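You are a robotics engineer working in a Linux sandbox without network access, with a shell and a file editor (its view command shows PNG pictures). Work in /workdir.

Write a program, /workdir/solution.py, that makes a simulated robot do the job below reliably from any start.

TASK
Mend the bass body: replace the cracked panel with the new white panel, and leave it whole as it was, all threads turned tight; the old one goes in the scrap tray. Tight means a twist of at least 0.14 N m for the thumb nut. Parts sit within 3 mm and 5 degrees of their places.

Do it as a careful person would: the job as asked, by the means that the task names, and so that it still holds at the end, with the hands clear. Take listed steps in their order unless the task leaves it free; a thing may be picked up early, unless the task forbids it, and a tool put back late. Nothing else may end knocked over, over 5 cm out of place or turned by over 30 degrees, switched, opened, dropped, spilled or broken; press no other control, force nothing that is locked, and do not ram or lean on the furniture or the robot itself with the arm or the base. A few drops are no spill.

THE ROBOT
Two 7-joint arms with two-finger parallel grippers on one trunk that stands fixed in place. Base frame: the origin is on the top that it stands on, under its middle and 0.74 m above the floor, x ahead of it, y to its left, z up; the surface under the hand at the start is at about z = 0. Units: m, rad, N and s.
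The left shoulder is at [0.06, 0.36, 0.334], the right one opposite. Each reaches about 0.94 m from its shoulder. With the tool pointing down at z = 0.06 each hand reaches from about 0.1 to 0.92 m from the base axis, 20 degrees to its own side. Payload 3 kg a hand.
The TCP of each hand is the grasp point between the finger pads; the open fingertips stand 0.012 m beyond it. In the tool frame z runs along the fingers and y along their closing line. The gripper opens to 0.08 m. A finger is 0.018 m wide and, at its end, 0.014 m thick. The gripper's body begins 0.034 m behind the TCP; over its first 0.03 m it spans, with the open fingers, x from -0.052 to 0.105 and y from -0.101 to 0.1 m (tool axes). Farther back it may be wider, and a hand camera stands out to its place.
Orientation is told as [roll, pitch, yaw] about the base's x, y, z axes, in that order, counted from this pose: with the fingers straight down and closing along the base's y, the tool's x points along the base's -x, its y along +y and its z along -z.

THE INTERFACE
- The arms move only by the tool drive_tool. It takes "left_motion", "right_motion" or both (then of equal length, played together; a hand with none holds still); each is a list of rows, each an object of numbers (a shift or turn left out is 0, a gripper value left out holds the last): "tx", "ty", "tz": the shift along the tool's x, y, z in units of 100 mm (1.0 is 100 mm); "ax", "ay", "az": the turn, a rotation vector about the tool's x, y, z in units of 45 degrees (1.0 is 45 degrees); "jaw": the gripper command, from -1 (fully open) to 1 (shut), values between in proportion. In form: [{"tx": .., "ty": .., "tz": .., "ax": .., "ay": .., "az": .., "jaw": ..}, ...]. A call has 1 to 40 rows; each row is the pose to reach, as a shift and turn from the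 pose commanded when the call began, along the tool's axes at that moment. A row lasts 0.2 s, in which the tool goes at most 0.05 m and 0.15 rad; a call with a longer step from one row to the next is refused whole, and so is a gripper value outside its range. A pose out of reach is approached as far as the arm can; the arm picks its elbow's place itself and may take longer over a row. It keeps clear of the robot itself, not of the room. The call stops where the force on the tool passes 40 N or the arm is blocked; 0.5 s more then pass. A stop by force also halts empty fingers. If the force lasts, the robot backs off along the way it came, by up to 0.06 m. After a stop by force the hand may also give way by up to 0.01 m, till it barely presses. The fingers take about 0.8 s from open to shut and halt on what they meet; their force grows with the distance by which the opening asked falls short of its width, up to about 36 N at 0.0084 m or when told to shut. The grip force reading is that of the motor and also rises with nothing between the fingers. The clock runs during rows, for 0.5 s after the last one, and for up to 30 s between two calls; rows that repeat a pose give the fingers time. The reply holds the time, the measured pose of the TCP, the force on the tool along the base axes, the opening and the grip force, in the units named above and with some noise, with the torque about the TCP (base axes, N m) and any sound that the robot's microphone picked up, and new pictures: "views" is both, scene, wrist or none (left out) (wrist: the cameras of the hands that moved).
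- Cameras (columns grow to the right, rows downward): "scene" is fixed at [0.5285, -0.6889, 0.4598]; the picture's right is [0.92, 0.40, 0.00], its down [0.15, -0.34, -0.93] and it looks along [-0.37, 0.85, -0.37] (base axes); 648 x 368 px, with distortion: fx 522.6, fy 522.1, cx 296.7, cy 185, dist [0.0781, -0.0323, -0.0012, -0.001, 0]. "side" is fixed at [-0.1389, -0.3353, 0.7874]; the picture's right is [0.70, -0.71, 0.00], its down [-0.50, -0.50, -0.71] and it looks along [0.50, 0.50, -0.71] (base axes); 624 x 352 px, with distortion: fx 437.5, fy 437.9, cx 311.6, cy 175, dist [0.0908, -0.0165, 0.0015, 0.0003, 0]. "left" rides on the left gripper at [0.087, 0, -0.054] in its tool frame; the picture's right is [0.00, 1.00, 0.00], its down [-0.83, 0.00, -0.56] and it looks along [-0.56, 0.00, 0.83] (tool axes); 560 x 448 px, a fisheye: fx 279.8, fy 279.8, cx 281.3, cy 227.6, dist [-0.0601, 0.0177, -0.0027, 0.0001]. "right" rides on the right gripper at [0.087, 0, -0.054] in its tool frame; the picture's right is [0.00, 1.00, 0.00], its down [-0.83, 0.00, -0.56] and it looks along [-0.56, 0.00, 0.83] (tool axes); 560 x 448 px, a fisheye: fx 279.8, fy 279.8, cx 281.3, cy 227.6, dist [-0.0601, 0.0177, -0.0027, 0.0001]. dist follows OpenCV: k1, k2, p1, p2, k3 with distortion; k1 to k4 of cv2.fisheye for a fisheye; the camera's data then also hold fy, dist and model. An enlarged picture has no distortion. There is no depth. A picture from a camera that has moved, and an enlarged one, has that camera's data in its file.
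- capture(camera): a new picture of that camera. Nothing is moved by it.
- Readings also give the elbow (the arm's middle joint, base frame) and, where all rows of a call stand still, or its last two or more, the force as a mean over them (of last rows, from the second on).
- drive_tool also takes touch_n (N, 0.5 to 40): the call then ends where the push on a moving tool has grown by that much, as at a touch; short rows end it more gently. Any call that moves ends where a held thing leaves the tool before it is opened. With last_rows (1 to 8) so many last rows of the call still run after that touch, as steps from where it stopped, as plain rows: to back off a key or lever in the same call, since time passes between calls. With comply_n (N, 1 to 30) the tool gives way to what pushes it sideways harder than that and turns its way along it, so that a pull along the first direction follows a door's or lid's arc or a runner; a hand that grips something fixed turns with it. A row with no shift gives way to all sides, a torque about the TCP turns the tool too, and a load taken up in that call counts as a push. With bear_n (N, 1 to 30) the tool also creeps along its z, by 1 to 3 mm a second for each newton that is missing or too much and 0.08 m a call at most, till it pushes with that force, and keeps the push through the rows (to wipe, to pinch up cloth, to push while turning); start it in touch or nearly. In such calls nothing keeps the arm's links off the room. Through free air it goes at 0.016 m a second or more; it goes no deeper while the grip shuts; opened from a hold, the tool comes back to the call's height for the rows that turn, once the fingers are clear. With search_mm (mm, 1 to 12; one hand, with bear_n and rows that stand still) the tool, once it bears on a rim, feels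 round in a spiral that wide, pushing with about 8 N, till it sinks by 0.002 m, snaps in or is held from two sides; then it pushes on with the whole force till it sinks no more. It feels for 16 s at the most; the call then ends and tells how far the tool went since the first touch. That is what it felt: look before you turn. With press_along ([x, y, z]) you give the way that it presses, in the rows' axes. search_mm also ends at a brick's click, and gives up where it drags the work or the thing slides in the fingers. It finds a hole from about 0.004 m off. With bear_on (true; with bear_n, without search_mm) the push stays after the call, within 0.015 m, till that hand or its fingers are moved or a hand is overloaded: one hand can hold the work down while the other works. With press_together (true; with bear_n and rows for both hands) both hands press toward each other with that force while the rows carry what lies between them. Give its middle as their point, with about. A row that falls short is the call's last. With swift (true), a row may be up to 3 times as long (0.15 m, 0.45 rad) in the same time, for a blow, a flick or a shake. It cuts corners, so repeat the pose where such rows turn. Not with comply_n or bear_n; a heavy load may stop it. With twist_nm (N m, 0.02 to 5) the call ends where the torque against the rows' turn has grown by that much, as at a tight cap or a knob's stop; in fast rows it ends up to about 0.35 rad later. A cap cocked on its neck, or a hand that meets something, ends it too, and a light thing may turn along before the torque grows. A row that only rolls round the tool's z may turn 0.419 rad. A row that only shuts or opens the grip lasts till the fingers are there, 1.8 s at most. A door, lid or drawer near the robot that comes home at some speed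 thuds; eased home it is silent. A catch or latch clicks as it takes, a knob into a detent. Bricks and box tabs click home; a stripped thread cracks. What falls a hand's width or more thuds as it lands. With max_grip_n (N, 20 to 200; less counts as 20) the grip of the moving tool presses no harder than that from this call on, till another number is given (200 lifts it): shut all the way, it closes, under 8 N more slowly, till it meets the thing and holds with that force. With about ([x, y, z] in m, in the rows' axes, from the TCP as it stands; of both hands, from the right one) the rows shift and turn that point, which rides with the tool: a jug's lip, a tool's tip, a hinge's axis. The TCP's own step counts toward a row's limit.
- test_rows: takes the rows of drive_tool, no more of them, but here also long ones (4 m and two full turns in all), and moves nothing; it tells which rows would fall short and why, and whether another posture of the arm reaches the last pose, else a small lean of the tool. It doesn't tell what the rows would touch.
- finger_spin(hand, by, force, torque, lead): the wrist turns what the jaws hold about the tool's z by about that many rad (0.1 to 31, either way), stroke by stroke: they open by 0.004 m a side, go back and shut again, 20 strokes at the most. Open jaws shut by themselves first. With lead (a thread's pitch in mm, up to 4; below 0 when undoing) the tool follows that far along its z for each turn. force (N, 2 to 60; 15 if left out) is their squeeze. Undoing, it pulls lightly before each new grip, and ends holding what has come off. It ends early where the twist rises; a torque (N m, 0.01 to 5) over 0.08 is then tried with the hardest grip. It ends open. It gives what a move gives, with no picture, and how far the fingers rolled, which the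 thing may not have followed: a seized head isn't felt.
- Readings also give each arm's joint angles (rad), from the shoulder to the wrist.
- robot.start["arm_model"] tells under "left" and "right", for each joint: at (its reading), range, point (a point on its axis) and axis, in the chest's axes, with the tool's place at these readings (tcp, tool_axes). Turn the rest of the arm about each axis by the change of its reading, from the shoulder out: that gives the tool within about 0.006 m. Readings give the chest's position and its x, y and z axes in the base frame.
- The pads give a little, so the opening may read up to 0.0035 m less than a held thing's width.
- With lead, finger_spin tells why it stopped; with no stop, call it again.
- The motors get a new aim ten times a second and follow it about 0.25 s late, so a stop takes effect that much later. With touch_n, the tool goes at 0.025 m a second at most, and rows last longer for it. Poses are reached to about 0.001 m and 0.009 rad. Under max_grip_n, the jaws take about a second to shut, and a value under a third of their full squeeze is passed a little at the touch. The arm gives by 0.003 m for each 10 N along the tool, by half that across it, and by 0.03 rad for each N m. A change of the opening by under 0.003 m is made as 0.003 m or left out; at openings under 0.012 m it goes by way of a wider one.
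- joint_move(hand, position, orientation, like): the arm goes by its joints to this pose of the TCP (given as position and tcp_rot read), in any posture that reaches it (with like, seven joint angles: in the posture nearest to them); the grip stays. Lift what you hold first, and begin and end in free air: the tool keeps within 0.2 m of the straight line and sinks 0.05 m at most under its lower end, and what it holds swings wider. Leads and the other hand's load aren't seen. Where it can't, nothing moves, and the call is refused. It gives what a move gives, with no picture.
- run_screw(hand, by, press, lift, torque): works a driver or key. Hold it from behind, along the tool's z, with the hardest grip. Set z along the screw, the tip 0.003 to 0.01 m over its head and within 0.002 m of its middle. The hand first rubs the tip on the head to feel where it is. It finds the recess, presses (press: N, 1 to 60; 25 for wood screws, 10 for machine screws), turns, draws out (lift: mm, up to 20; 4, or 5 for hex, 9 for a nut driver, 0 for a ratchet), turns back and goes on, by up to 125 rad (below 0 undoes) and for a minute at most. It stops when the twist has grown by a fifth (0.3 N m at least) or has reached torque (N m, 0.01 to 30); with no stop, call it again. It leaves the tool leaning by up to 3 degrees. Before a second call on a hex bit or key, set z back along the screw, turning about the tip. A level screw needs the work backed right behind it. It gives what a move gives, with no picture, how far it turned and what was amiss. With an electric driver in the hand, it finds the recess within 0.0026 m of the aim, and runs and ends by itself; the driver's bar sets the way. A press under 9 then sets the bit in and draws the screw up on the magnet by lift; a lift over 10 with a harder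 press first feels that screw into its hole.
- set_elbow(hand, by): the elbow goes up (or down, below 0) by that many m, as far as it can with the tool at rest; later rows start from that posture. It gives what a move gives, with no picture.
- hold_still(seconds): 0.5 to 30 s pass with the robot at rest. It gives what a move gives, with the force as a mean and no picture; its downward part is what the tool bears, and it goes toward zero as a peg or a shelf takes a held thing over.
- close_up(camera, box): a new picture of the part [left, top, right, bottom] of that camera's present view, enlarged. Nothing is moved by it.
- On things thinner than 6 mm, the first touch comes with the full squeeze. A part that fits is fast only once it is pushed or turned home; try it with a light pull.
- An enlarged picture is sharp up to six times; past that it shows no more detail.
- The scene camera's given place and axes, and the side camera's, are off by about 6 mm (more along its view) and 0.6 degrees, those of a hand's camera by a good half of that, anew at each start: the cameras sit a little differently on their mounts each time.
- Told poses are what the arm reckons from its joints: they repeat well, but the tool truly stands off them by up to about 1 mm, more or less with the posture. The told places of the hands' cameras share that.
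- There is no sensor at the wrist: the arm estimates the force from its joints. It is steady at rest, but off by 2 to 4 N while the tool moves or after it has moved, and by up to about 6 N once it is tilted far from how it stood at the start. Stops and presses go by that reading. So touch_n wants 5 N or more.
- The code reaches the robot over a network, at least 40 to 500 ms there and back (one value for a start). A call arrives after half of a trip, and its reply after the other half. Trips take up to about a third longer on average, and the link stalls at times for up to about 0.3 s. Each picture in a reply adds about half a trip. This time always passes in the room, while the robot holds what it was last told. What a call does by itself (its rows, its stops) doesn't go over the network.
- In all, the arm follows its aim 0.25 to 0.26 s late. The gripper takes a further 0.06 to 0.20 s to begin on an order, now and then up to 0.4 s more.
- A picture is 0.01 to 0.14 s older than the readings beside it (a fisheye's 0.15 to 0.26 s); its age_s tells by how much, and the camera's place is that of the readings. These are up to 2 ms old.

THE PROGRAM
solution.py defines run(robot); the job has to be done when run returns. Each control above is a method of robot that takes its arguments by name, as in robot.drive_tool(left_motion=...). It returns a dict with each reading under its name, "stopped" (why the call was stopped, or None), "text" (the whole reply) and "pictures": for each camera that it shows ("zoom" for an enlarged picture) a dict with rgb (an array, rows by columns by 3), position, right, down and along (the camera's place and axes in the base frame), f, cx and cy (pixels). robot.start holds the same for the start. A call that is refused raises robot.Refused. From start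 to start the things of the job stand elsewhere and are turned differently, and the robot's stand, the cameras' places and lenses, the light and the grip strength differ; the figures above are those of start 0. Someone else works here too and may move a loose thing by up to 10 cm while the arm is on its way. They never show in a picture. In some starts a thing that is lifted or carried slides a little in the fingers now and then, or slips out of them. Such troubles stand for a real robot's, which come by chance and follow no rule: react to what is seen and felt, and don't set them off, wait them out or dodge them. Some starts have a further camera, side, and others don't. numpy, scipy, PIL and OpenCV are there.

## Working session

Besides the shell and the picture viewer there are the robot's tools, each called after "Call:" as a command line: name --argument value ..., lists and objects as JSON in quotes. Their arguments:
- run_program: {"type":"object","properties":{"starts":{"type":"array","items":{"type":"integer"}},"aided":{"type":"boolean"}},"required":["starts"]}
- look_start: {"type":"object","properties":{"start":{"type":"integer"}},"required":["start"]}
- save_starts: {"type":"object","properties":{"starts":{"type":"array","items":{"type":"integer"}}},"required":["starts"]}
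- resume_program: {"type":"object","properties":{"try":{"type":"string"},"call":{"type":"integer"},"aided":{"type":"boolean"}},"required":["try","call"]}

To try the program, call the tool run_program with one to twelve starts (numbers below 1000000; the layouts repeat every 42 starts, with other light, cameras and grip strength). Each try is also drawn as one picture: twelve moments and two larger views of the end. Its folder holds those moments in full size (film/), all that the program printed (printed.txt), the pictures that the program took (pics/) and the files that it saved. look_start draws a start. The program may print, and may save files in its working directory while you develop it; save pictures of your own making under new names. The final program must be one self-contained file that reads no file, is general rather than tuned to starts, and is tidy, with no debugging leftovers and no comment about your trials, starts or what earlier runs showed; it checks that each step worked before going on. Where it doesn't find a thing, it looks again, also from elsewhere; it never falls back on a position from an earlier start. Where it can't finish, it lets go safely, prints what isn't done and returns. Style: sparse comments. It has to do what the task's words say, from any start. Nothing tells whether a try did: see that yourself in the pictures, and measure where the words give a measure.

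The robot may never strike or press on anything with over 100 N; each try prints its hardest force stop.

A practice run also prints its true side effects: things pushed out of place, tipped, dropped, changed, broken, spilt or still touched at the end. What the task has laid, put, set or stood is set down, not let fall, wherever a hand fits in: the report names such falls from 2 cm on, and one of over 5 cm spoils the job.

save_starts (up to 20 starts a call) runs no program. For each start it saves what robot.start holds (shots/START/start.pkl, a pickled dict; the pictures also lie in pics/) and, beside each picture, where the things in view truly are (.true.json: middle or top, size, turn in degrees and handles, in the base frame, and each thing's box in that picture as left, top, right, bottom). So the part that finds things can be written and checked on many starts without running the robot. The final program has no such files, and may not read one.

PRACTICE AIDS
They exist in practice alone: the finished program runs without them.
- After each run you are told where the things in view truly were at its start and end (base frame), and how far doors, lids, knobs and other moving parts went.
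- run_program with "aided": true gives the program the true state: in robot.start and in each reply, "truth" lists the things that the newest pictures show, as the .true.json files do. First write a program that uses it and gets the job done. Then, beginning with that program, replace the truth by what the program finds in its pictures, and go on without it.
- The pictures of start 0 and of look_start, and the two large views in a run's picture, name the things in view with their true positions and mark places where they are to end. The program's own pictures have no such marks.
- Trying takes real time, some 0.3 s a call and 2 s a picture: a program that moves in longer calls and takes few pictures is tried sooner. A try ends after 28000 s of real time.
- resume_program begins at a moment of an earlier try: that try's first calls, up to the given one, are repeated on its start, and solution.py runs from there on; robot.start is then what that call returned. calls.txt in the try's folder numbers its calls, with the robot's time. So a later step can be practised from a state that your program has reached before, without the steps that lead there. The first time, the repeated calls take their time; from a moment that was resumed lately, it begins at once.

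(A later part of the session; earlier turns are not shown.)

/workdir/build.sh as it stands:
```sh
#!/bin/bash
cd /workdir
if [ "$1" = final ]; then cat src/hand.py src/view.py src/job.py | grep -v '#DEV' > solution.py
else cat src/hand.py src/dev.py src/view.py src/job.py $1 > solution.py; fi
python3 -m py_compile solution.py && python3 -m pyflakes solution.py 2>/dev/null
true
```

```bash
cd /workdir && sed -n '421,$p' src/job.py
```

```text
        return self.hand.reaches(self.approach(grips[0]) + [pose(at(p, z) + [-0.002, side, 0], p[3], p[4:]) for p in grips
                                                            for side in (0.005, -0.005) for z in (0.135, p[2] - 0.004, 0.135)])

    def take(self, part, panel, goal, play):
        """Look closely at a panel and lift it, if possible with a hold that also serves the goal (tells whether so)."""
        hand, blocked = self.hand, []
        for _ in range(4):
            holds = sorted(np.arange(-0.072, 0.073, 0.012), key=lambda a: abs(a) - 3 * min([abs(a - b) for b in blocked] or [0]))
            holds = [a for a in holds if all(abs(a - b) > 0.02 for b in blocked)]
            along, serves = next(((a, len(ends) > 1) for ends in ([panel, goal], [panel]) for a in holds
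                                  if self.can_hold(a, *ends)), (None, False))
            if along is None:
                break
            hand.move(self.approach(self.holding(panel, along))[0], opening=PANEL_JAWS)
            views = []
            for height, side in ((0.11, 0.04 * part.dropped), (0.045, 0)):
                grip = self.holding(panel, along)
                views.append(hand.look(grip + [side, 0, min(height, 0.16 - grip[2]), 0, 0, 0]))
                before, panel = panel, best_fit(views, [panel], play, WIDE)
                seen('take', panel)  #DEV
                if panel.sure < 0.55 or gap(panel.place, before.place) > 0.012:
                    part.place, part.dropped = before.place, True
                    raise Trouble(f'the {part.name} is not where it was')
            if part.place is None:
                self.posts = panel
            part.place, self.taken_at = panel.place, self.holding(panel, along)
            self.held = Thing(part.shape, [along, 0, GRIP - 0.004], DOWN, POSTS)
            if hand.grip(self.taken_at, PANEL_WIDTH):
                hand.move(raised(hand.aim, 0.012), hand.upright(max(CARRY, hand.aim[2] + 0.035)), step=0.006)
                return serves
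            blocked.append(along)
            hand.move(raised(hand.aim, 0.02), self.approach(hand.aim)[1])
        raise Trouble(f'the {part.name} cannot be gripped where it lies')

    def watch_held(self, to, via=()):
        """Go to a pose and measure there how the panel sits in the tool."""
        view = self.hand.look(*via, to, step=0.025)
        now = self.hand.pose
        axes = axes_of(now)
        guess = Thing(self.held.shape, now[:3] + axes @ self.held.place, axes @ self.held.axes, POSTS)
        best = best_fit([view], [guess], IN_HAND, WIDE)
        if best.sure < 0.8:
            best = best_fit([view], [guess.shifted(np.array([u, 0, 0, 0, pitch, 0])) for u in (0, -0.008, 0.008, -0.016, 0.016)
                                     for pitch in (0, -0.15, 0.15)], IN_HAND, WIDE)
        seen('held', best)  #DEV
        if best.sure < 0.5:
            raise Trouble(f'the {best.shape.name} is not seen well in the hand')
        self.held = Thing(best.shape, axes.T @ (best.place - now[:3]), axes.T @ best.axes, POSTS)
        return view

    def lay(self, part, goal):
        """Set the held panel down at a goal; tells whether it is seen to lie there."""
        hand, down = self.hand, self.placing(goal)
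        hand.move(pose(at(down, hand.aim[2]), down[3], down[4:]), raised(down, 0.035), step=0.025)
        if not hand.move(raised(down, -0.01), step=0.003, touch=6):
            raise Trouble(f'the {part.name} found no rest')
        hand.open(PANEL_JAWS)
        panel = best_fit([hand.look(raised(hand.aim, 0.1))], [Thing(part.shape, goal.place, goal.axes, POSTS)], TILTED, WIDE)
        seen('laid', panel)  #DEV
        part.place, part.dropped = goal.place, True
        return panel.sure > 0.5 and gap(panel.place, goal.place) < 0.015 and abs(panel.place[2] - goal.place[2]) < 0.005

    def scrap(self, part):
        if part.place is None:
            self.take(part, self.posts, self.in_tray(), LEVEL)
        else:
            self.tray = self.find(TRAY, self.tray.place)
            panel = self.find(part.shape, part.place)
            if not self.take(part, panel, self.in_tray(), FREE):
                raise Trouble(f'the {part.name} needs another hold')
        past_body = self.placing(self.posts.shifted(np.array([0.235, -0.015, 0, 0, 0, 0])))
        hover = raised(self.placing(self.in_tray()), 0.042)
        turning = past_body if gap(self.taken_at, self.posts.place) < 0.08 else hover
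        view = self.watch_held(hover, via=[pose(at(turning, self.hand.aim[2]), turning[3])])
        tray = best_fit([view], [self.tray], LEVEL)
        seen('tray', tray)  #DEV
        if tray.sure < 0.3 or gap(tray.place, self.tray.place) > 0.006:
            self.tray = self.find(TRAY, self.tray.place)
        if not self.lay(part, self.in_tray()):
            raise Trouble(f'the {part.name} does not lie in the tray')

    def mount(self, part):
        hand, panel = self.hand, self.find(part.shape, part.place)
        if not self.take(part, panel, self.posts, FREE if part.dropped else TILTED):
            raise Trouble(f'the {part.name} needs another hold')
        hover = CARRY - GRIP - BODY_TOP
        for shift in ((0, 0), (0, 0), (0.001, 0), (-0.001, 0), (0, 0.001), (0, -0.001), (0.003, 0), (-0.003, 0)):
            self.watch_held(raised(self.placing(self.posts), hover))
            down = self.placing(self.posts.shifted(np.array([*shift, 0, 0, 0, 0])))
            hand.settle(raised(down, hover - 0.004))
            hand.move(raised(down, -0.006), step=0.002, touch=7)
            log('INSERT', shift, hand.pose[2] - down[2])  #DEV
            if hand.pose[2] < down[2] + 0.004:
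                break
            hand.move(raised(down, hover), step=0.01)
        else:
            raise Trouble(f'the {part.name} does not go over the posts')
        hand.open(PANEL_JAWS + 0.004)
        part.place, part.dropped = self.posts.place, True
        views = [hand.look(raised(hand.aim, 0.045)), hand.look(raised(hand.aim, 0.06))]
        panel = best_fit(views, [Thing(part.shape, self.posts.place, self.posts.axes)], TILTED)
        seen('mounted', panel)  #DEV
        if panel.sure < 0.6 or np.linalg.norm(panel.place - self.posts.place) > 0.003:
            raise Trouble(f'the {part.name} does not lie on the body')
        self.controls.panel.shape = part.shape

    def recover(self, part=None):
        """After a trouble: leave the hand empty and clear of the work."""
        hand = self.hand
        if hand.load and np.linalg.norm(hand.aim[:3] - self.taken_at[:3]) > 0.008:
            hand.move(pose(at(hand.aim, max(hand.aim[2], CARRY)), hand.aim[3], hand.aim[4:]), step=0.01)
            self.lay(part, self.bench())
        hand.open(max(hand.opening + 0.004, PANEL_JAWS))
        hand.move(raised(hand.aim, 0.01), hand.upright(max(hand.aim[2], 0.135)))
        if part and part.place is not None:
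            part.dropped = True

    def make_room(self):
        self.hand.move(self.hand.upright(0.36), pose([0.45, -0.48, 0.36], 0))


def attempt(worker, step, *part):
    """Do a step, and after a trouble clear up and try again from what is then seen."""
    trouble = None
    for _ in range(TRIES):
        try:
            if trouble:
                worker.recover(*part)
            return step(*part)
        except Trouble as new_trouble:
            trouble = new_trouble
            log('TROUBLE', step.__name__, trouble)  #DEV
            if isinstance(trouble, Slipped):
                part[0].place, part[0].dropped = worker.hand.aim[:3], True
    raise trouble


def withdraw(hand):
    """Set down whatever is held, let go and rise."""
    try:
        if hand.load:
            hand.move(pose(at(hand.aim, 0.012), hand.aim[3], hand.aim[4:]), step=0.004, touch=6)
    except Trouble:
        pass
    try:
        hand.open(min(hand.opening + 0.008, 0.08))
        hand.move(hand.upright(max(hand.aim[2], 0.135)))
    except Trouble as trouble:
        print('The hand is not clear:', trouble)


def plan(robot):
    controls = Controls(Hand(robot, 'left'))
    panels = Panels(Hand(robot, 'right'), controls)
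    return [('', controls, controls.back_off), ('', panels, panels.make_room), ('find the body', controls, controls.survey),
            *[(f'take off the {p.name}', controls, controls.take_off, p) for p in controls.parts],
            ('', controls, controls.make_room), ('find the scrap tray', panels, panels.survey),
            ('scrap the cracked panel', panels, panels.scrap, panels.old), ('fit the white panel', panels, panels.mount, panels.new),
            ('', panels, panels.make_room), ('', controls, controls.come_back),
            *[(f'put on the {p.name}', controls, controls.put_on, p) for p in reversed(controls.parts)],
            ('', controls, controls.back_off)]


def run(robot):
    steps = plan(robot)
    while steps:
        _, worker, *step = steps[0]
        try:
            attempt(worker, *step)
        except Trouble as trouble:
            withdraw(worker.hand)
            print(f'Stopped, as {trouble}. Not done:', '; '.join(words for words, *_ in steps if words) or 'raise the hand')
            return
        steps.pop(0)
    print('Done.')
```

```bash
cd /workdir && ./build.sh && cat dev/ctx.sh && ls runs | tail -15
```

```text
#!/bin/bash
# usage: ctx.sh run pattern before after [nth]
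f=runs/$1/log.txt; L=$(grep -n "$2" $f | sed -n "${5:-1}p" | cut -d: -f1); sed -n "$((L-$3)),$((L+$4))p" $f | sed 's/stopped in row \([0-9]*\) ([a-z]* hand): /STOP\1 /; s/the force on the tool changed by as much as was asked; the c*/touch/; s/, /,/g; s/  */ /g' | cut -c1-${W:-200}
022_start21
022_start24
022_start28
022_start29
022_start31
022_start38
022_start4
022_start40
022_start8
023_start8
024_start3
024_start8
025_start8
026_start13
027_start13
```

Call:
run_program --starts '[29,28,11,38]' --aided true

```text
start 29: the program ran to its end; ended at 947 s after 416 calls; force stops 0; side effects: none; picture: runs/028_start29/film.png
truly, at the start (base frame, m): white panel middle [0.172, 0.241, 0.012], turned -96.0 degrees; thumb nut middle [0.204, 0.009, 0.056], turned -90.0 degrees; dome knob middle [0.204, 0.009, 0.071], turned -90.0 degrees; thumb nut middle [0.204, -0.039, 0.056], turned -90.0 degrees; dome knob middle [0.204, -0.039, 0.071], turned -90.0 degrees; thumb nut middle [0.204, -0.087, 0.056], turned -90.0 degrees; dome knob middle [0.204, -0.087, 0.071], turned -90.0 degrees; switch tip middle [0.204, -0.135, 0.067], turned -90.0 degrees; cracked panel middle [0.204, -0.063, 0.048], turned -90.0 degrees; scrap tray top [0.323, 0.256, 0.004], turned -98.0 degrees; leaflet middle [0.514, 0.306, 0.133], turned -92.0 degrees; bass body middle [0.299, -0.14, 0.038], turned -90.0 degrees; scrap tray middle [0.323, 0.256, 0.013], turned -98.0 degrees
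truly, at the end (base frame, m): white panel middle [0.203, -0.062, 0.048], turned -90.0 degrees; thumb nut middle [0.203, 0.01, 0.056], turned 89.0 degrees; dome knob middle [0.203, 0.01, 0.071], turned -89.0 degrees; thumb nut middle [0.203, -0.038, 0.056], turned 104.0 degrees; dome knob middle [0.203, -0.038, 0.071], turned -91.0 degrees; thumb nut middle [0.203, -0.086, 0.056], turned 104.0 degrees; dome knob middle [0.203, -0.086, 0.071], turned -89.0 degrees; switch tip middle [0.203, -0.134, 0.067], turned -90.0 degrees; cracked panel middle [0.325, 0.256, 0.008], turned -98.0 degrees; scrap tray top [0.323, 0.256, 0.004], turned -98.0 degrees; bass body middle [0.298, -0.139, 0.038], turned -90.0 degrees; patch plug middle [0.241, -0.571, 0.007], turned 132.0 degrees; patch plug middle [0.199, -0.571, 0.007], turned 8.0 degrees
Done.

start 28: the program ran to its end; ended at 989 s after 414 calls; force stops 0; side effects: none; picture: runs/028_start28/film.png
truly, at the start (base frame, m): white panel middle [0.223, 0.125, 0.012], turned -90.0 degrees; thumb nut middle [0.254, -0.091, 0.056], turned -90.0 degrees; dome knob middle [0.254, -0.091, 0.071], turned -90.0 degrees; thumb nut middle [0.254, -0.139, 0.056], turned -90.0 degrees; dome knob middle [0.254, -0.139, 0.071], turned -90.0 degrees; thumb nut middle [0.254, -0.187, 0.056], turned -90.0 degrees; dome knob middle [0.254, -0.187, 0.071], turned -90.0 degrees; switch tip middle [0.254, -0.235, 0.067], turned -90.0 degrees; cracked panel middle [0.254, -0.163, 0.048], turned -90.0 degrees; scrap tray top [0.316, 0.131, 0.004], turned -90.0 degrees; leaflet middle [0.558, 0.21, 0.133], turned -89.0 degrees; scrap tray middle [0.316, 0.131, 0.013], turned -90.0 degrees; bass body middle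 [0.349, -0.24, 0.038], turned -90.0 degrees; patch plug middle [0.291, -0.671, 0.007], turned 132.0 degrees
truly, at the end (base frame, m): white panel middle [0.255, -0.16, 0.048], turned -91.0 degrees; thumb nut middle [0.256, -0.088, 0.056], turned 102.0 degrees; dome knob middle [0.256, -0.088, 0.071], turned -91.0 degrees; thumb nut middle [0.255, -0.136, 0.056], turned 108.0 degrees; dome knob middle [0.255, -0.136, 0.071], turned -91.0 degrees; thumb nut middle [0.255, -0.184, 0.056], turned 104.0 degrees; dome knob middle [0.255, -0.184, 0.071], turned -91.0 degrees; switch tip middle [0.254, -0.232, 0.066], turned -91.0 degrees; cracked panel middle [0.316, 0.13, 0.008], turned -90.0 degrees; scrap tray top [0.316, 0.131, 0.004], turned -90.0 degrees; bass body middle [0.349, -0.238, 0.038], turned -91.0 degrees; patch plug middle [0.291, -0.671, 0.007], turned 132.0 degrees
Stopped, as the left hand cannot reach there. Not done: raise the hand

start 11: the program ran to its end; ended at 979 s after 406 calls; force stops 0; side effects: none; picture: runs/028_start11/film.png
truly, at the start (base frame, m): white panel middle [0.223, 0.275, 0.012], turned -90.0 degrees; thumb nut middle [0.254, 0.059, 0.056], turned -90.0 degrees; dome knob middle [0.254, 0.059, 0.071], turned -90.0 degrees; thumb nut middle [0.254, 0.011, 0.056], turned -90.0 degrees; dome knob middle [0.254, 0.011, 0.071], turned -90.0 degrees; thumb nut middle [0.254, -0.037, 0.056], turned -90.0 degrees; dome knob middle [0.254, -0.037, 0.071], turned -90.0 degrees; switch tip middle [0.254, -0.085, 0.067], turned -90.0 degrees; cracked panel middle [0.254, -0.013, 0.048], turned -90.0 degrees; scrap tray top [0.314, 0.284, 0.004], turned -89.0 degrees; leaflet middle [0.561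, 0.361, 0.133], turned -90.0 degrees; scrap tray middle [0.314, 0.284, 0.013], turned -89.0 degrees; bass body middle [0.349, -0.09, 0.038], turned -90.0 degrees
truly, at the end (base frame, m): white panel middle [0.255, -0.011, 0.048], turned -91.0 degrees; thumb nut middle [0.255, 0.061, 0.056], turned 101.0 degrees; dome knob middle [0.255, 0.061, 0.071], turned -91.0 degrees; thumb nut middle [0.255, 0.013, 0.056], turned 107.0 degrees; dome knob middle [0.255, 0.013, 0.071], turned -90.0 degrees; thumb nut middle [0.255, -0.035, 0.056], turned 104.0 degrees; dome knob middle [0.255, -0.035, 0.071], turned -90.0 degrees; switch tip middle [0.254, -0.083, 0.067], turned -90.0 degrees; cracked panel middle [0.318, 0.283, 0.008], turned -89.0 degrees; scrap tray top [0.314, 0.284, 0.004], turned -89.0 degrees; bass body middle [0.349, -0.089, 0.038], turned -91.0 degrees; patch plug middle [0.291, -0.521, 0.007], turned 132.0 degrees; patch plug middle [0.249, -0.521, 0.007], turned 8.0 degrees; patch lead middle [0.27, -0.638, 0.003]; power plug middle [0.207, -0.528, 0.006], turned 8.0 degrees
Done.

start 38: the program ran to its end; ended at 1000 s after 421 calls; force stops 0; side effects: none; picture: runs/028_start38/film.png
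truly, at the start (base frame, m): white panel middle [0.173, 0.225, 0.012], turned -90.0 degrees; thumb nut middle [0.204, 0.009, 0.056], turned -90.0 degrees; dome knob middle [0.204, 0.009, 0.071], turned -90.0 degrees; thumb nut middle [0.204, -0.039, 0.056], turned -90.0 degrees; dome knob middle [0.204, -0.039, 0.071], turned -90.0 degrees; thumb nut middle [0.204, -0.087, 0.056], turned -90.0 degrees; dome knob middle [0.204, -0.087, 0.071], turned -90.0 degrees; switch tip middle [0.204, -0.135, 0.067], turned -90.0 degrees; cracked panel middle [0.204, -0.063, 0.048], turned -90.0 degrees; scrap tray top [0.341, 0.241, 0.004], turned -93.0 degrees; leaflet middle [0.516, 0.311, 0.133], turned -89.0 degrees; scrap tray middle [0.341, 0.241, 0.013], turned -93.0 degrees; bass body middle [0.299, -0.14, 0.038], turned -90.0 degrees
truly, at the end (base frame, m): white panel middle [0.204, -0.063, 0.048], turned -91.0 degrees; thumb nut middle [0.204, 0.009, 0.056], turned 107.0 degrees; dome knob middle [0.204, 0.009, 0.071], turned -90.0 degrees; thumb nut middle [0.204, -0.039, 0.056], turned 106.0 degrees; dome knob middle [0.204, -0.039, 0.071], turned -90.0 degrees; thumb nut middle [0.204, -0.087, 0.056], turned 106.0 degrees; dome knob middle [0.204, -0.087, 0.071], turned -90.0 degrees; switch tip middle [0.204, -0.135, 0.066], turned -90.0 degrees; cracked panel middle [0.342, 0.24, 0.008], turned -93.0 degrees; scrap tray top [0.341, 0.241, 0.004], turned -93.0 degrees; bass body middle [0.299, -0.14, 0.038], turned -90.0 degrees; patch plug middle [0.241, -0.571, 0.007], turned 132.0 degrees; patch plug middle [0.199, -0.571, 0.007], turned 8.0 degrees
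Done.
```

```bash
cd /workdir && for s in 29 28 11 38; do echo == $s; grep -n "TROUBLE\|THREAD\|INSERT\|MOUNT" runs/028_start$s/log.txt | cut -c1-120 | tr '\n' ';'; echo; done; dev/ctx.sh 028_start28 TROUBLE 3 4
```

```text
== 29
15:MOUNT [-0.954, -1.2117, 0.1434, -2.8143, -2.0851, -0.6462] 4;157:TROUBLE take_off the thumb nut 3 is not seen on its post;210:MOUNT [3.1352, 0.451, -2.2051, -2.6505, 5.4705, -5.0306] 4;269:INSERT (0, 0) -0.0002;289:THREAD thumb nut 3 0.0733;336:THREAD thumb nut 2 0.0733;382:THREAD thumb nut 1 0.0731;428:THREAD dome knob 3 0.0754 True;448:THREAD dome knob 2 0.0765 True;468:THREAD dome knob 1 0.0761 True;488:THREAD switch tip 0.0698 True;
== 28
15:MOUNT [0.1366, -0.4185, -2.1849, -0.6477, 2.494, 1.521] 4;202:MOUNT [-2.7017, 0.2073, 1.9932, -8.8891, 0.1342, -2.2509] 4;250:INSERT (0, 0) 0.0007;271:THREAD thumb nut 3 0.0732;318:THREAD thumb nut 2 0.073;364:THREAD thumb nut 1 0.0734;410:THREAD dome knob 3 0.0766 True;430:THREAD dome knob 2 0.0757 True;450:THREAD dome knob 1 0.0762 True;470:THREAD switch tip 0.071 True;478:TROUBLE back_off the left hand cannot reach there;481:TROUBLE back_off the left hand cannot reach there;484:TROUBLE back_off the left hand cannot reach there;487:TROUBLE back_off the left hand cannot reach there;490:TROUBLE back_off the left hand cannot reach there;493:TROUBLE back_off the left hand cannot reach there;
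== 11
15:MOUNT [3.2093, 2.4806, 3.9498, 0.6615, 2.1869, -0.9667] 4;204:MOUNT [3.324, -1.7949, -0.1767, -5.5339, 5.636, 0.9244] 4;257:INSERT (0, 0) 0.0002;277:THREAD thumb nut 3 0.0731;323:THREAD thumb nut 2 0.0733;369:THREAD thumb nut 1 0.0735;415:THREAD dome knob 3 0.0757 True;435:THREAD dome knob 2 0.0759 True;455:THREAD dome knob 1 0.0762 True;475:THREAD switch tip 0.0701 True;
== 38
15:MOUNT [1.0343, -0.1102, -2.4047, -1.3707, 0.5633, -0.5033] 4;81:TROUBLE take_off the thumb nut 1 is not seen on its post;210:MOUNT [1.3529, 1.0582, -0.0627, -4.7391, 2.4827, -1.9964] 4;269:INSERT (0, 0) 0.0004;289:THREAD thumb nut 3 0.073;336:THREAD thumb nut 2 0.0735;382:THREAD thumb nut 1 0.0737;428:THREAD dome knob 3 0.0762 True;449:THREAD dome knob 2 0.0761 True;470:THREAD dome knob 1 0.0756 True;490:THREAD switch tip 0.0699 True;498:TROUBLE back_off the left hand cannot reach there;
 #401 t973.0 l [0.2546,-0.2191,0.1197] [-1.581,0.002,-0.0] F [0.6,0.1,-0.7] Mz 0.01 op 0.0258 0.0 wrist 
SEE on post switch tip [0.2551,-0.2314,0.0662] yaw 0.0 tilt 0 sure 0.78 sw -0.22 err [1.1,0.6,0.2] true yaw -91.0 tilt 1
 #402 t975.9 l [0.2554,-0.2193,0.3285] [-1.581,0.0,0.0] F [1.2,-1.0,-0.4] Mz 0.07 op 0.0258 0.0 ['left hand out of reach,approached as far as the arm can: row 7 (row 7: the arm would meet the other ar
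TROUBLE back_off the left hand cannot reach there
 #403 t977.3 l [0.2554,-0.2189,0.3282] [-1.58,0.002,-0.0] F [-0.4,0.4,0.0] Mz 0.08 op 0.0298 0.1 
 #404 t978.1 l [0.2554,-0.2189,0.3282] [-1.58,0.002,-0.0] F [-0.3,0.4,0.2] Mz 0.05 op 0.0298 0.1 ['left hand out of reach,approached as far as the arm can: row 1 (row 1: the arm would meet the other a
TROUBLE back_off the left hand cannot reach there
 #405 t979.5 l [0.2554,-0.2189,0.3282] [-1.58,0.002,-0.0] F [-0.3,0.5,0.1] Mz 0.05 op 0.0338 0.1 
```

```bash
cd /workdir && grep -n -B3 -A3 "torque asked" runs/028_start29/log.txt | cut -c1-260 | sed 's/, /,/g'
```

```text
311-  #264 t560.4 l [0.2041,0.01,0.0659] [-3.993,0.0,-0.005] F [-0.7,0.6,0.6] Mz 0.04 op 0.0307 0.0   
312-  #265 t562.1 l [0.2043,0.0087,0.0661] [-1.564,0.002,0.0] F [1.0,1.1,1.2] Mz 0.05 op 0.0307 0.0   
313-  #266 t563.1 l [0.2041,0.0087,0.068] [-1.572,0.002,-0.0] F [1.1,1.8,0.7] Mz -0.02 op 0.0307 0.1   
314:  #267 t589.5 l [0.2042,0.0097,0.0676] [-2.747,0.008,-0.001] F [-0.5,0.5,0.4] Mz -0.11 op 0.0334 0.1 10 15 0.22 1.25 the twist at the wrist rose to the torque asked for  
315-  #268 t590.7 l [0.2043,0.0097,0.0676] [-2.747,0.008,-0.001] F [-0.1,-0.1,0.4] Mz -0.06 op 0.0202 42.8   
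316-  #269 t592.5 l [0.205,0.0101,0.0677] [-2.995,0.006,-0.004] F [0.8,0.5,1.0] Mz 0.19 op 0.0203 42.7   HELD thumb nut [-1,0,12] y88 t0
317-  #270 t593.5 l [0.2038,0.0095,0.0676] [-3.003,0.006,-0.004] F [0.3,0.2,1.4] Mz 0.01 op 0.0334 0.1   
--
357-  #305 t682.7 l [0.2031,-0.0379,0.0657] [-4.026,-0.001,0.002] F [0.3,0.8,1.0] Mz -0.14 op 0.031 0.0   
358-  #306 t684.5 l [0.2037,-0.0388,0.0667] [-1.567,0.0,-0.003] F [-0.2,1.3,0.6] Mz -0.13 op 0.031 0.0   
359-  #307 t685.5 l [0.2041,-0.0387,0.068] [-1.578,0.002,-0.003] F [-0.3,0.7,0.8] Mz -0.1 op 0.031 0.0   
360:  #308 t701.8 l [0.2033,-0.0382,0.0677] [-3.117,-0.0,0.002] F [0.3,-0.1,0.7] Mz 0.12 op 0.0334 0.0 10 15 0.22 1.25 the twist at the wrist rose to the torque asked for  
361-  #309 t703.0 l [0.2033,-0.0382,0.0677] [-3.116,-0.0,0.002] F [0.5,0.0,0.7] Mz 0.09 op 0.0202 42.9   
362-  #310 t704.8 l [0.2038,-0.0383,0.0676] [-3.36,0.0,0.0] F [0.3,-0.8,0.7] Mz 0.28 op 0.0203 43.5   HELD thumb nut [-1,0,12] y104 t0
363-  #311 t706.0 l [0.2038,-0.0383,0.0676] [-3.37,0.0,0.0] F [0.2,0.2,0.2] Mz -0.03 op 0.0334 0.1   
--
403-  #346 t793.7 l [0.2032,-0.0867,0.0667] [-4.058,-0.005,-0.004] F [-0.8,0.5,2.2] Mz -0.08 op 0.031 0.0   
404-  #347 t795.7 l [0.2025,-0.0872,0.0661] [-1.567,-0.0,0.002] F [1.1,1.6,0.8] Mz 0.08 op 0.031 0.1   
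405-  #348 t796.7 l [0.2023,-0.0866,0.068] [-1.574,-0.002,0.0] F [-0.4,0.9,0.2] Mz 0.04 op 0.031 0.1   
406:  #349 t841.7 l [0.2031,-0.0861,0.0666] [-3.128,0.0,-0.002] F [-0.2,0.6,0.5] Mz -0.01 op 0.0332 0.0 10 15 0.22 1.25 the twist at the wrist rose to the torque asked for  
407-  #350 t842.9 l [0.2031,-0.0861,0.0666] [-3.128,0.002,-0.002] F [0.5,-0.6,0.5] Mz 0.0 op 0.02 43.5   
408-  #351 t844.7 l [0.2035,-0.0862,0.0666] [-3.37,0.001,-0.002] F [0.6,0.4,0.7] Mz 0.29 op 0.0204 42.5   HELD thumb nut [-1,0,11] y104 t0
409-  #352 t845.6 l [0.2036,-0.0862,0.0666] [-3.379,0.001,-0.002] F [0.5,0.1,0.8] Mz -0.06 op 0.0334 0.0   
```

```bash
cd /workdir && for s in 29 28 11 38; do echo == $s; grep -A3 "torque asked" runs/028_start$s/log.txt | grep -v '^--' | sed 's/, /,/g' | awk '{for(i=1;i<=NF;i++) if($i=="Mz") printf "%s Mz %s ", $5, $(i+1); if($0~/HELD/) printf "%s ", $(NF-1); if (NR%4==0) print ""}'; grep -o "heard: [a-z ,]*" runs/028_start$s/log.txt | sort | uniq -c; done; grep -n "SEE on post" runs/028_start{29,38,11,28}/log.txt | cut -c11-150
```

```text
== 29
[-2.747,0.008,-0.001] Mz -0.11 [-2.747,0.008,-0.001] Mz -0.06 [-2.995,0.006,-0.004] Mz 0.19 y88 [-3.003,0.006,-0.004] Mz 0.01 
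[-3.117,-0.0,0.002] Mz 0.12 [-3.116,-0.0,0.002] Mz 0.09 [-3.36,0.0,0.0] Mz 0.28 y104 [-3.37,0.0,0.0] Mz -0.03 
[-3.128,0.0,-0.002] Mz -0.01 [-3.128,0.002,-0.002] Mz 0.0 [-3.37,0.001,-0.002] Mz 0.29 y104 [-3.379,0.001,-0.002] Mz -0.06 
      4 heard: pop
      4 heard: snap
== 28
[-4.457,0.005,-0.008] Mz -0.11 [-4.456,0.005,-0.006] Mz 0.0 [-4.7,0.0,-0.005] Mz 0.39 y103 [-4.708,0.0,-0.005] Mz 0.05 
[-1.796,-0.001,-0.003] Mz -0.06 [-1.794,-0.001,-0.003] Mz 0.0 [-2.044,0.002,-0.001] Mz 0.27 y108 [-2.053,0.001,-0.002] Mz 0.12 
[-3.204,0.004,0.007] Mz 0.1 [-3.202,0.004,0.007] Mz 0.17 [-3.445,0.003,0.003] Mz 0.54 y104 [-3.456,0.003,0.002] Mz 0.35 
      4 heard: pop
      4 heard: snap
== 11
[-3.518,0.002,-0.001] Mz -0.17 [-3.518,0.002,-0.001] Mz -0.09 [-3.773,0.0,-0.003] Mz -0.06 y101 [-3.773,0.0,-0.003] Mz 0.0 
[-1.192,0.0,0.0] Mz 0.09 [-1.191,0.0,0.0] Mz 0.04 [-1.435,0.0,0.0] Mz 0.15 y107 [-1.443,0.0,0.0] Mz -0.12 
[-2.513,0.005,0.01] Mz 0.03 [-2.513,0.004,0.009] Mz 0.02 [-2.752,0.005,0.01] Mz 0.18 y104 [-2.761,0.006,0.01] Mz -0.1 
      4 heard: pop
      4 heard: snap
== 38
[-3.709,-0.003,-0.004] Mz -0.07 [-3.709,-0.003,-0.004] Mz -0.16 [-3.948,-0.004,-0.003] Mz 0.12 y107 [-3.956,-0.004,-0.003] Mz -0.14 
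[-1.82,-0.002,0.0] Mz -0.12 [-1.82,-0.002,0.0] Mz -0.09 [-2.058,-0.002,0.001] Mz 0.08 y105 [-2.068,-0.002,0.001] Mz -0.16 
[-1.815,-0.002,-0.001] Mz -0.04 [-1.815,-0.002,-0.001] Mz -0.17 [-2.053,-0.002,0.001] Mz 0.21 y106 [-2.063,-0.002,0.001] Mz -0.07 
      4 heard: pop
      4 heard: snap
tart29/log.txt:20:SEE on post switch tip [0.2036, -0.1348, 0.0681] yaw 0.0 tilt 0 sure 0.66 sw -0.05 err [-0.4, 0.2, 1.1] true yaw -90.0 til
tart29/log.txt:35:SEE on post dome knob [0.2042, -0.0872, 0.0717] yaw 0.0 tilt 0 sure 0.89 sw 0.1 err [0.2, -0.2, 0.7] true yaw -90.0 tilt 0
tart29/log.txt:50:SEE on post dome knob [0.2041, -0.0383, 0.0726] yaw 0.0 tilt 0 sure 0.9 sw 0.04 err [0.1, 0.7, 1.6] true yaw -90.0 tilt 0
tart29/log.txt:65:SEE on post dome knob [0.2041, 0.0089, 0.0718] yaw 0.0 tilt 0 sure 0.93 sw 0.07 err [0.1, -0.1, 0.8] true yaw -90.0 tilt 0
tart29/log.txt:80:SEE on post thumb nut [0.204, -0.0871, 0.0573] yaw 0.0 tilt 0 sure 0.57 sw 0.01 err [0.0, -0.1, 1.3] true yaw -90.0 tilt 0
tart29/log.txt:118:SEE on post thumb nut [0.204, -0.0391, 0.0572] yaw 0.0 tilt 0 sure 0.64 sw 0.21 err [0.0, -0.1, 1.2] true yaw -90.0 tilt 
tart29/log.txt:156:SEE on post thumb nut [0.2045, 0.0091, 0.0573] yaw 0.0 tilt 0 sure 0.47 sw 0.03 err [0.5, 0.1, 1.3] true yaw -90.0 tilt 0
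tart29/log.txt:164:SEE on post thumb nut [0.2044, 0.0088, 0.0569] yaw 0.0 tilt 0 sure 0.55 sw 0.16 err [0.4, -0.2, 0.9] true yaw -90.0 tilt 
tart29/log.txt:322:SEE on post thumb nut [0.2043, 0.0105, 0.0584] yaw 0.0 tilt 0 sure 0.9 sw 0.07 err [0.3, 0.5, 2.4] true yaw 88.0 tilt 0
tart29/log.txt:368:SEE on post thumb nut [0.2034, -0.0382, 0.0572] yaw 0.0 tilt 0 sure 0.91 sw 0.29 err [0.4, -0.2, 1.2] true yaw 104.0 tilt
tart29/log.txt:414:SEE on post thumb nut [0.2033, -0.0872, 0.0554] yaw 0.0 tilt 0 sure 0.97 sw 0.56 err [0.3, -1.2, -0.6] true yaw 104.0 til
tart29/log.txt:434:SEE on post dome knob [0.2033, 0.0105, 0.0723] yaw 0.0 tilt 0 sure 1.0 sw 0.12 err [0.3, 0.5, 1.3] true yaw -89.0 tilt 0
tart29/log.txt:454:SEE on post dome knob [0.2032, -0.0375, 0.072] yaw 0.0 tilt 0 sure 1.0 sw 0.14 err [0.2, 0.5, 1.0] true yaw -91.0 tilt 0
tart29/log.txt:474:SEE on post dome knob [0.2033, -0.085, 0.0723] yaw 0.0 tilt 0 sure 0.98 sw 0.14 err [0.3, 1.0, 1.3] true yaw -89.0 tilt 0
tart29/log.txt:494:SEE on post switch tip [0.2032, -0.134, 0.0669] yaw 0.0 tilt 0 sure 0.86 sw -0.29 err [0.2, 0.0, -0.1] true yaw -90.0 til
tart38/log.txt:20:SEE on post switch tip [0.2034, -0.1353, 0.0674] yaw 0.0 tilt 0 sure 0.71 sw -0.4 err [-0.6, -0.3, 0.4] true yaw -90.0 til
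tart38/log.txt:35:SEE on post dome knob [0.2035, -0.0864, 0.0724] yaw 0.0 tilt 0 sure 0.89 sw -0.09 err [-0.5, 0.6, 1.4] true yaw -90.0 tilt
tart38/log.txt:50:SEE on post dome knob [0.2033, -0.0391, 0.0712] yaw 0.0 tilt 0 sure 0.97 sw 0.07 err [-0.7, -0.1, 0.2] true yaw -90.0 tilt
tart38/log.txt:65:SEE on post dome knob [0.2033, 0.0088, 0.0711] yaw 0.0 tilt 0 sure 0.91 sw 0.05 err [-0.7, -0.2, 0.1] true yaw -90.0 tilt 
tart38/log.txt:80:SEE on post thumb nut [0.2032, -0.0874, 0.0566] yaw 0.0 tilt 0 sure 0.48 sw 0.07 err [-0.8, -0.4, 0.6] true yaw -90.0 tilt
tart38/log.txt:88:SEE on post thumb nut [0.2034, -0.087, 0.0576] yaw 0.0 tilt 0 sure 0.64 sw 0.05 err [-0.6, 0.0, 1.6] true yaw -90.0 tilt 0
tart38/log.txt:126:SEE on post thumb nut [0.2032, -0.0394, 0.0568] yaw 0.0 tilt 0 sure 0.57 sw 0.04 err [-0.8, -0.4, 0.8] true yaw -90.0 til
tart38/log.txt:164:SEE on post thumb nut [0.2038, 0.009, 0.0567] yaw 0.0 tilt 0 sure 0.62 sw 0.11 err [-0.2, -0.0, 0.7] true yaw -90.0 tilt 
tart38/log.txt:322:SEE on post thumb nut [0.2042, 0.0094, 0.0575] yaw 0.0 tilt 0 sure 0.97 sw 0.29 err [-0.8, -0.6, 1.5] true yaw 107.0 tilt
tart38/log.txt:368:SEE on post thumb nut [0.2041, -0.0383, 0.057] yaw 0.0 tilt 0 sure 0.93 sw 0.32 err [-0.9, -0.3, 1.0] true yaw 105.0 tilt
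tart38/log.txt:414:SEE on post thumb nut [0.2037, -0.0867, 0.0579] yaw 0.0 tilt 0 sure 0.93 sw 0.17 err [-0.3, 0.3, 1.9] true yaw 106.0 tilt
tart38/log.txt:434:SEE on post dome knob [0.2037, 0.0097, 0.0723] yaw 0.0 tilt 0 sure 0.95 sw 0.04 err [-0.3, 0.7, 1.3] true yaw -90.0 tilt 
tart38/log.txt:455:SEE on post dome knob [0.2036, -0.0385, 0.0723] yaw 0.0 tilt 0 sure 0.99 sw 0.04 err [-0.4, 0.5, 1.3] true yaw -90.0 tilt
tart38/log.txt:476:SEE on post dome knob [0.2035, -0.0867, 0.0717] yaw 0.0 tilt 0 sure 1.0 sw 0.16 err [-0.5, 0.3, 0.7] true yaw -90.0 tilt 
tart38/log.txt:496:SEE on post switch tip [0.2033, -0.1356, 0.0663] yaw 0.0 tilt 0 sure 0.88 sw -0.19 err [-0.7, -0.6, 0.3] true yaw -90.0 t
tart11/log.txt:20:SEE on post switch tip [0.2541, -0.0849, 0.067] yaw 0.0 tilt 0 sure 0.84 sw 0.0 err [0.1, 0.1, -0.0] true yaw -90.0 tilt 0
tart11/log.txt:35:SEE on post dome knob [0.2543, -0.0364, 0.0716] yaw 0.0 tilt 0 sure 0.93 sw 0.12 err [0.3, 0.6, 0.6] true yaw -90.0 tilt 0
tart11/log.txt:50:SEE on post dome knob [0.2544, 0.0112, 0.0711] yaw 0.0 tilt 0 sure 0.9 sw 0.08 err [0.4, 0.2, 0.1] true yaw -90.0 tilt 0
tart11/log.txt:65:SEE on post dome knob [0.254, 0.0598, 0.072] yaw 0.0 tilt 0 sure 0.9 sw 0.1 err [-0.0, 0.8, 1.0] true yaw -90.0 tilt 0
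tart11/log.txt:80:SEE on post thumb nut [0.2542, -0.0367, 0.057] yaw 0.0 tilt 0 sure 0.7 sw 0.22 err [0.2, 0.3, 1.0] true yaw -90.0 tilt 0
tart11/log.txt:118:SEE on post thumb nut [0.2543, 0.0117, 0.0574] yaw 0.0 tilt 0 sure 0.64 sw 0.22 err [0.3, 0.7, 1.4] true yaw -90.0 tilt 0
tart11/log.txt:158:SEE on post thumb nut [0.2543, 0.0598, 0.0569] yaw 0.0 tilt 0 sure 0.6 sw 0.25 err [0.3, 0.8, 0.9] true yaw -90.0 tilt 0
tart11/log.txt:309:SEE on post thumb nut [0.2556, 0.0603, 0.0567] yaw 0.0 tilt 0 sure 0.94 sw 0.36 err [0.6, 0.3, 0.7] true yaw 101.0 tilt 0
tart11/log.txt:355:SEE on post thumb nut [0.2553, 0.0122, 0.0567] yaw 0.0 tilt 0 sure 0.92 sw 0.39 err [0.3, 0.2, 0.7] true yaw 107.0 tilt 0
tart11/log.txt:401:SEE on post thumb nut [0.2547, -0.0351, 0.0569] yaw 0.0 tilt 0 sure 0.98 sw 0.32 err [-0.3, -0.1, 0.9] true yaw 104.0 til
tart11/log.txt:421:SEE on post dome knob [0.2555, 0.0617, 0.072] yaw 0.0 tilt 0 sure 0.97 sw 0.16 err [0.5, 0.7, 1.0] true yaw -91.0 tilt 0
tart11/log.txt:441:SEE on post dome knob [0.2551, 0.0131, 0.0716] yaw 0.0 tilt 0 sure 0.96 sw 0.14 err [0.1, 0.1, 0.6] true yaw -90.0 tilt 0
tart11/log.txt:461:SEE on post dome knob [0.2546, -0.0348, 0.0718] yaw 0.0 tilt 0 sure 0.89 sw 0.12 err [-0.4, 0.2, 0.8] true yaw -90.0 tilt
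tart11/log.txt:481:SEE on post switch tip [0.2543, -0.0827, 0.0675] yaw 0.0 tilt 0 sure 0.86 sw -0.24 err [0.3, 0.3, 0.5] true yaw -90.0 til
tart28/log.txt:20:SEE on post switch tip [0.2545, -0.235, 0.0663] yaw 0.0 tilt 0 sure 0.88 sw -0.15 err [0.5, 0.0, -0.7] true yaw -90.0 tilt
tart28/log.txt:35:SEE on post dome knob [0.2547, -0.1854, 0.0719] yaw 0.0 tilt 0 sure 0.92 sw -0.0 err [0.7, 1.6, 0.9] true yaw -90.0 tilt 0
tart28/log.txt:50:SEE on post dome knob [0.2546, -0.1377, 0.0716] yaw 0.0 tilt 0 sure 0.91 sw 0.0 err [0.6, 1.3, 0.6] true yaw -90.0 tilt 0
tart28/log.txt:65:SEE on post dome knob [0.2545, -0.0898, 0.0718] yaw 0.0 tilt 0 sure 0.88 sw 0.09 err [0.5, 1.2, 0.8] true yaw -90.0 tilt 0
tart28/log.txt:80:SEE on post thumb nut [0.2546, -0.1862, 0.0566] yaw 0.0 tilt 0 sure 0.88 sw 0.29 err [0.6, 0.8, 0.6] true yaw -90.0 tilt 0
tart28/log.txt:118:SEE on post thumb nut [0.2549, -0.1381, 0.0564] yaw 0.0 tilt 0 sure 0.73 sw 0.13 err [0.9, -0.1, 0.4] true yaw -90.0 tilt
tart28/log.txt:156:SEE on post thumb nut [0.2551, -0.0902, 0.0558] yaw 0.0 tilt 0 sure 0.77 sw 0.26 err [0.1, -0.2, -0.2] true yaw -90.0 til
tart28/log.txt:304:SEE on post thumb nut [0.2564, -0.0881, 0.0576] yaw 0.0 tilt 0 sure 0.74 sw 0.21 err [1.4, 0.9, 1.6] true yaw 103.0 tilt 
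tart28/log.txt:350:SEE on post thumb nut [0.256, -0.1362, 0.0564] yaw 0.0 tilt 0 sure 0.95 sw 0.41 err [1.0, 0.8, 0.4] true yaw 108.0 tilt 0
tart28/log.txt:396:SEE on post thumb nut [0.2559, -0.1828, 0.0574] yaw 0.0 tilt 0 sure 0.91 sw 0.18 err [0.9, 1.2, 1.4] true yaw 104.0 tilt 
tart28/log.txt:416:SEE on post dome knob [0.2565, -0.0868, 0.0715] yaw 0.0 tilt 0 sure 0.94 sw 0.09 err [0.5, 1.2, 0.5] true yaw -91.0 tilt 
tart28/log.txt:436:SEE on post dome knob [0.2561, -0.1349, 0.0715] yaw 0.0 tilt 0 sure 0.95 sw 0.16 err [1.1, 1.1, 0.5] true yaw -91.0 tilt 
tart28/log.txt:456:SEE on post dome knob [0.2556, -0.1821, 0.0725] yaw 0.0 tilt 0 sure 0.87 sw -0.13 err [0.6, 1.9, 1.5] true yaw -91.0 tilt
tart28/log.txt:476:SEE on post switch tip [0.2551, -0.2314, 0.0662] yaw 0.0 tilt 0 sure 0.78 sw -0.22 err [1.1, 0.6, 0.2] true yaw -91.0 til
```

```bash
cd /workdir && for s in 29 11; do echo == $s; grep -B2 "THREAD thumb" runs/028_start$s/log.txt | grep HELD | sed 's/, /,/g' | awk '{print $1, $5, $(NF-2), $(NF-1)}' | tr '\n' ';'; echo; done; sed -n '286,320p' runs/028_start29/log.txt | sed 's/, /,/g; s/  */ /g' | cut -c1-170
```

```text
== 29
#241 [-1.574,-0.0,-0.002] [0,0,9] y125;#242 [-1.574,-0.0,-0.002] [0,0,9] y126;#283 [-1.585,-0.0,-0.002] [-1,0,9] y126;#284 [-1.576,0.002,-0.0] [0,0,9] y126;#324 [-1.578,0.0,0.0] [0,0,10] y127;#325 [-1.578,0.0,0.0] [0,0,9] y127;
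== 11
#232 [-1.575,-0.002,0.002] [0,0,9] y133;#233 [-1.575,-0.002,0.0] [0,0,9] y128;#273 [-1.578,-0.005,0.002] [0,0,9] y126;#274 [-1.578,0.002,-0.002] [0,0,9] y126;#314 [-1.58,0.002,-0.002] [0,-1,10] y123;#315 [-1.58,0.004,-0.004] [0,0,10] y124;
 #240 t494.5 l [0.204,0.0092,0.0964] [-1.576,0.002,-0.0] F [0.9,1.3,0.2] Mz 0.15 op 0.0202 42.6 HELD thumb nut [0,0,9] y125 t0
 #241 t495.5 l [0.204,0.0094,0.0942] [-1.574,-0.0,-0.002] F [0.4,1.8,0.7] Mz 0.07 op 0.0202 43.6 HELD thumb nut [0,0,9] y125 t0
 #242 t498.7 l [0.2043,0.0098,0.0733] [-1.574,-0.0,-0.002] F [1.1,-0.6,-2.9] Mz 0.0 op 0.0202 43.1 6 stopped in row 12 (left hand): the force on the tool changed by as mu
THREAD thumb nut 3 0.0733
 #243 t499.6 l [0.2041,0.0095,0.0739] [-1.574,-0.0,-0.002] F [0.3,0.3,0.9] Mz -0.01 op 0.0312 0.0 
 #244 t500.8 l [0.2039,0.0081,0.0671] [-1.574,-0.0,-0.002] F [0.9,-0.2,1.8] Mz 0.05 op 0.0312 0.0 
 #245 t502.0 l [0.2039,0.0082,0.0671] [-1.574,-0.0,-0.002] F [1.0,-0.2,1.9] Mz 0.04 op 0.0312 0.1 
 #246 t504.4 l [0.2038,0.0089,0.0665] [0.019,-0.002,0.002] F [0.6,2.9,1.1] Mz -0.05 op 0.0211 42.6 
 #247 t506.9 l [0.2042,0.0093,0.0659] [-3.986,0.001,-0.003] F [2.9,2.4,1.6] Mz -0.13 op 0.0211 43.2 0.3 
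 #248 t511.2 l [0.2044,0.0095,0.0668] [0.017,0.002,-0.001] F [-0.4,4.7,0.7] Mz -0.15 op 0.0204 42.5 
 #249 t512.9 l [0.2042,0.0093,0.0664] [-1.557,0.0,-0.003] F [1.7,2.1,1.5] Mz 0.14 op 0.0204 42.5 0.3 stopped in row 5 (left hand): the torque grew by the amount asked; th
 #250 t515.8 l [0.2047,0.0096,0.0673] [0.016,0.0,0.0] F [1.1,1.6,1.8] Mz 0.07 op 0.0209 43.0 
 #251 t518.5 l [0.2039,0.0099,0.0665] [-3.989,-0.0,-0.003] F [-0.4,3.7,1.3] Mz 0.09 op 0.0209 43.3 0.3 
 #252 t522.7 l [0.2042,0.0094,0.0666] [0.019,-0.004,-0.005] F [0.5,4.0,1.2] Mz 0.1 op 0.0204 43.1 
 #253 t525.3 l [0.2042,0.0095,0.0656] [-3.979,-0.0,-0.007] F [0.7,1.5,0.3] Mz -0.1 op 0.0203 43.4 0.3 
 #254 t529.4 l [0.204,0.0093,0.0668] [0.019,0.005,-0.001] F [-0.7,0.7,0.6] Mz 0.08 op 0.0206 42.9 
 #255 t532.3 l [0.2043,0.0093,0.0658] [-3.983,-0.001,-0.006] F [0.1,0.7,0.1] Mz 0.19 op 0.0206 42.9 0.3 
 #256 t536.6 l [0.204,0.0094,0.0674] [0.023,0.004,-0.005] F [-0.1,1.8,1.7] Mz -0.01 op 0.0209 43.0 
 #257 t539.2 l [0.2043,0.0096,0.0664] [-3.979,-0.0,-0.004] F [1.2,0.0,-0.1] Mz -0.06 op 0.0209 43.2 0.3 
 #258 t543.0 l [0.2045,0.0095,0.0668] [0.019,-0.002,-0.002] F [0.8,1.8,0.9] Mz -0.09 op 0.0202 42.9 
 #259 t545.6 l [0.2041,0.0098,0.0658] [-3.986,-0.0,-0.003] F [-0.2,4.7,1.0] Mz -0.08 op 0.0202 43.0 0.3 
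 #260 t549.6 l [0.2041,0.0094,0.0663] [0.023,-0.002,-0.005] F [0.0,-0.3,0.4] Mz 0.04 op 0.0209 43.2 
 #261 t552.2 l [0.2045,0.0096,0.0655] [-3.982,-0.0,-0.004] F [4.5,2.1,0.9] Mz -0.01 op 0.0209 42.8 0.3 
 #262 t556.0 l [0.2045,0.0098,0.0667] [0.023,-0.002,-0.004] F [0.6,3.7,1.0] Mz -0.02 op 0.0206 42.9 
 #263 t559.0 l [0.204,0.01,0.0659] [-3.99,0.0,-0.005] F [-2.8,5.5,4.1] Mz -0.01 op 0.0206 42.6 0.3 
 #264 t560.4 l [0.2041,0.01,0.0659] [-3.993,0.0,-0.005] F [-0.7,0.6,0.6] Mz 0.04 op 0.0307 0.0 
 #265 t562.1 l [0.2043,0.0087,0.0661] [-1.564,0.002,0.0] F [1.0,1.1,1.2] Mz 0.05 op 0.0307 0.0 
 #266 t563.1 l [0.2041,0.0087,0.068] [-1.572,0.002,-0.0] F [1.1,1.8,0.7] Mz -0.02 op 0.0307 0.1 
 #267 t589.5 l [0.2042,0.0097,0.0676] [-2.747,0.008,-0.001] F [-0.5,0.5,0.4] Mz -0.11 op 0.0334 0.1 10 15 0.22 1.25 the twist at the wrist rose to the torque asked for 
 #268 t590.7 l [0.2043,0.0097,0.0676] [-2.747,0.008,-0.001] F [-0.1,-0.1,0.4] Mz -0.06 op 0.0202 42.8 
 #269 t592.5 l [0.205,0.0101,0.0677] [-2.995,0.006,-0.004] F [0.8,0.5,1.0] Mz 0.19 op 0.0203 42.7 HELD thumb nut [-1,0,12] y88 t0
 #270 t593.5 l [0.2038,0.0095,0.0676] [-3.003,0.006,-0.004] F [0.3,0.2,1.4] Mz 0.01 op 0.0334 0.1 
 #271 t596.9 l [0.2043,0.01,0.1199] [-1.58,-0.002,0.002] F [0.6,0.7,0.5] Mz 0.04 op 0.0334 0.1 
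 #272 t598.2 l [0.2034,-0.0308,0.1202] [-1.585,-0.002,0.003] F [0.3,1.5,1.0] Mz 0.06 op 0.0334 0.1 wrist 
SEE watch white panel [0.2034,-0.0623,0.048] yaw 89.6 tilt 0 sure 1.0 sw 0.21 err [0.4,-0.3,0.0] true yaw -90.0 tilt 0
```

```bash
cd /workdir && ls runs/028_start29; grep -n "finger_spin" runs/028_start29/calls.txt | cut -c1-300; sed -n '296,306p' runs/028_start11/log.txt | sed 's/, /,/g; s/  */ /g' | cut -c1-170
```

```text
calls.txt
film
film.png
log.txt
pics
printed.txt
solution.py
267:267 589.5 s finger_spin
308:308 701.8 s finger_spin
349:349 841.7 s finger_spin
 #252 t571.8 l [0.2551,0.0591,0.0679] [-1.576,0.003,-0.003] F [-1.1,-2.1,1.1] Mz -0.12 op 0.0325 0.1 
 #253 t610.2 l [0.2556,0.06,0.0653] [-2.152,0.005,-0.006] F [0.7,0.8,1.0] Mz -0.15 op 0.0326 0.1 10 15 0.22 1.25 
 #254 t611.0 l [0.2556,0.06,0.0653] [-2.152,0.005,-0.006] F [0.7,0.7,0.9] Mz -0.14 op 0.0326 0.0 
 #255 t611.9 l [0.2557,0.0603,0.0658] [-1.571,0.002,-0.0] F [0.6,-1.7,0.1] Mz -0.12 op 0.0326 0.0 
 #256 t612.9 l [0.2547,0.0593,0.0684] [-1.578,0.002,-0.0] F [0.5,-1.7,-0.9] Mz -0.09 op 0.0326 0.1 
 #257 t637.7 l [0.2561,0.0601,0.0681] [-3.518,0.002,-0.001] F [0.4,-0.6,0.6] Mz -0.17 op 0.0328 0.1 10 15 0.22 1.25 the twist at the wrist rose to the torque asked for 
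 #258 t638.9 l [0.2561,0.0601,0.0681] [-3.518,0.002,-0.001] F [0.1,-0.2,0.8] Mz -0.09 op 0.0208 33.8 
 #259 t640.6 l [0.256,0.0601,0.0682] [-3.773,0.0,-0.003] F [0.2,-0.6,1.1] Mz -0.06 op 0.0203 34.1 HELD thumb nut [-1,1,12] y101 t0
 #260 t641.6 l [0.2559,0.0601,0.0682] [-3.773,0.0,-0.003] F [0.4,-0.2,0.7] Mz 0.0 op 0.0334 0.0 
 #261 t646.1 l [0.256,0.0604,0.1198] [-1.574,0.002,-0.0] F [2.1,-1.6,-0.2] Mz -0.05 op 0.0334 0.1 
 #262 t647.4 l [0.2544,0.0191,0.12] [-1.578,0.002,-0.0] F [0.3,0.6,1.3] Mz 0.01 op 0.0334 0.1 wrist 
```

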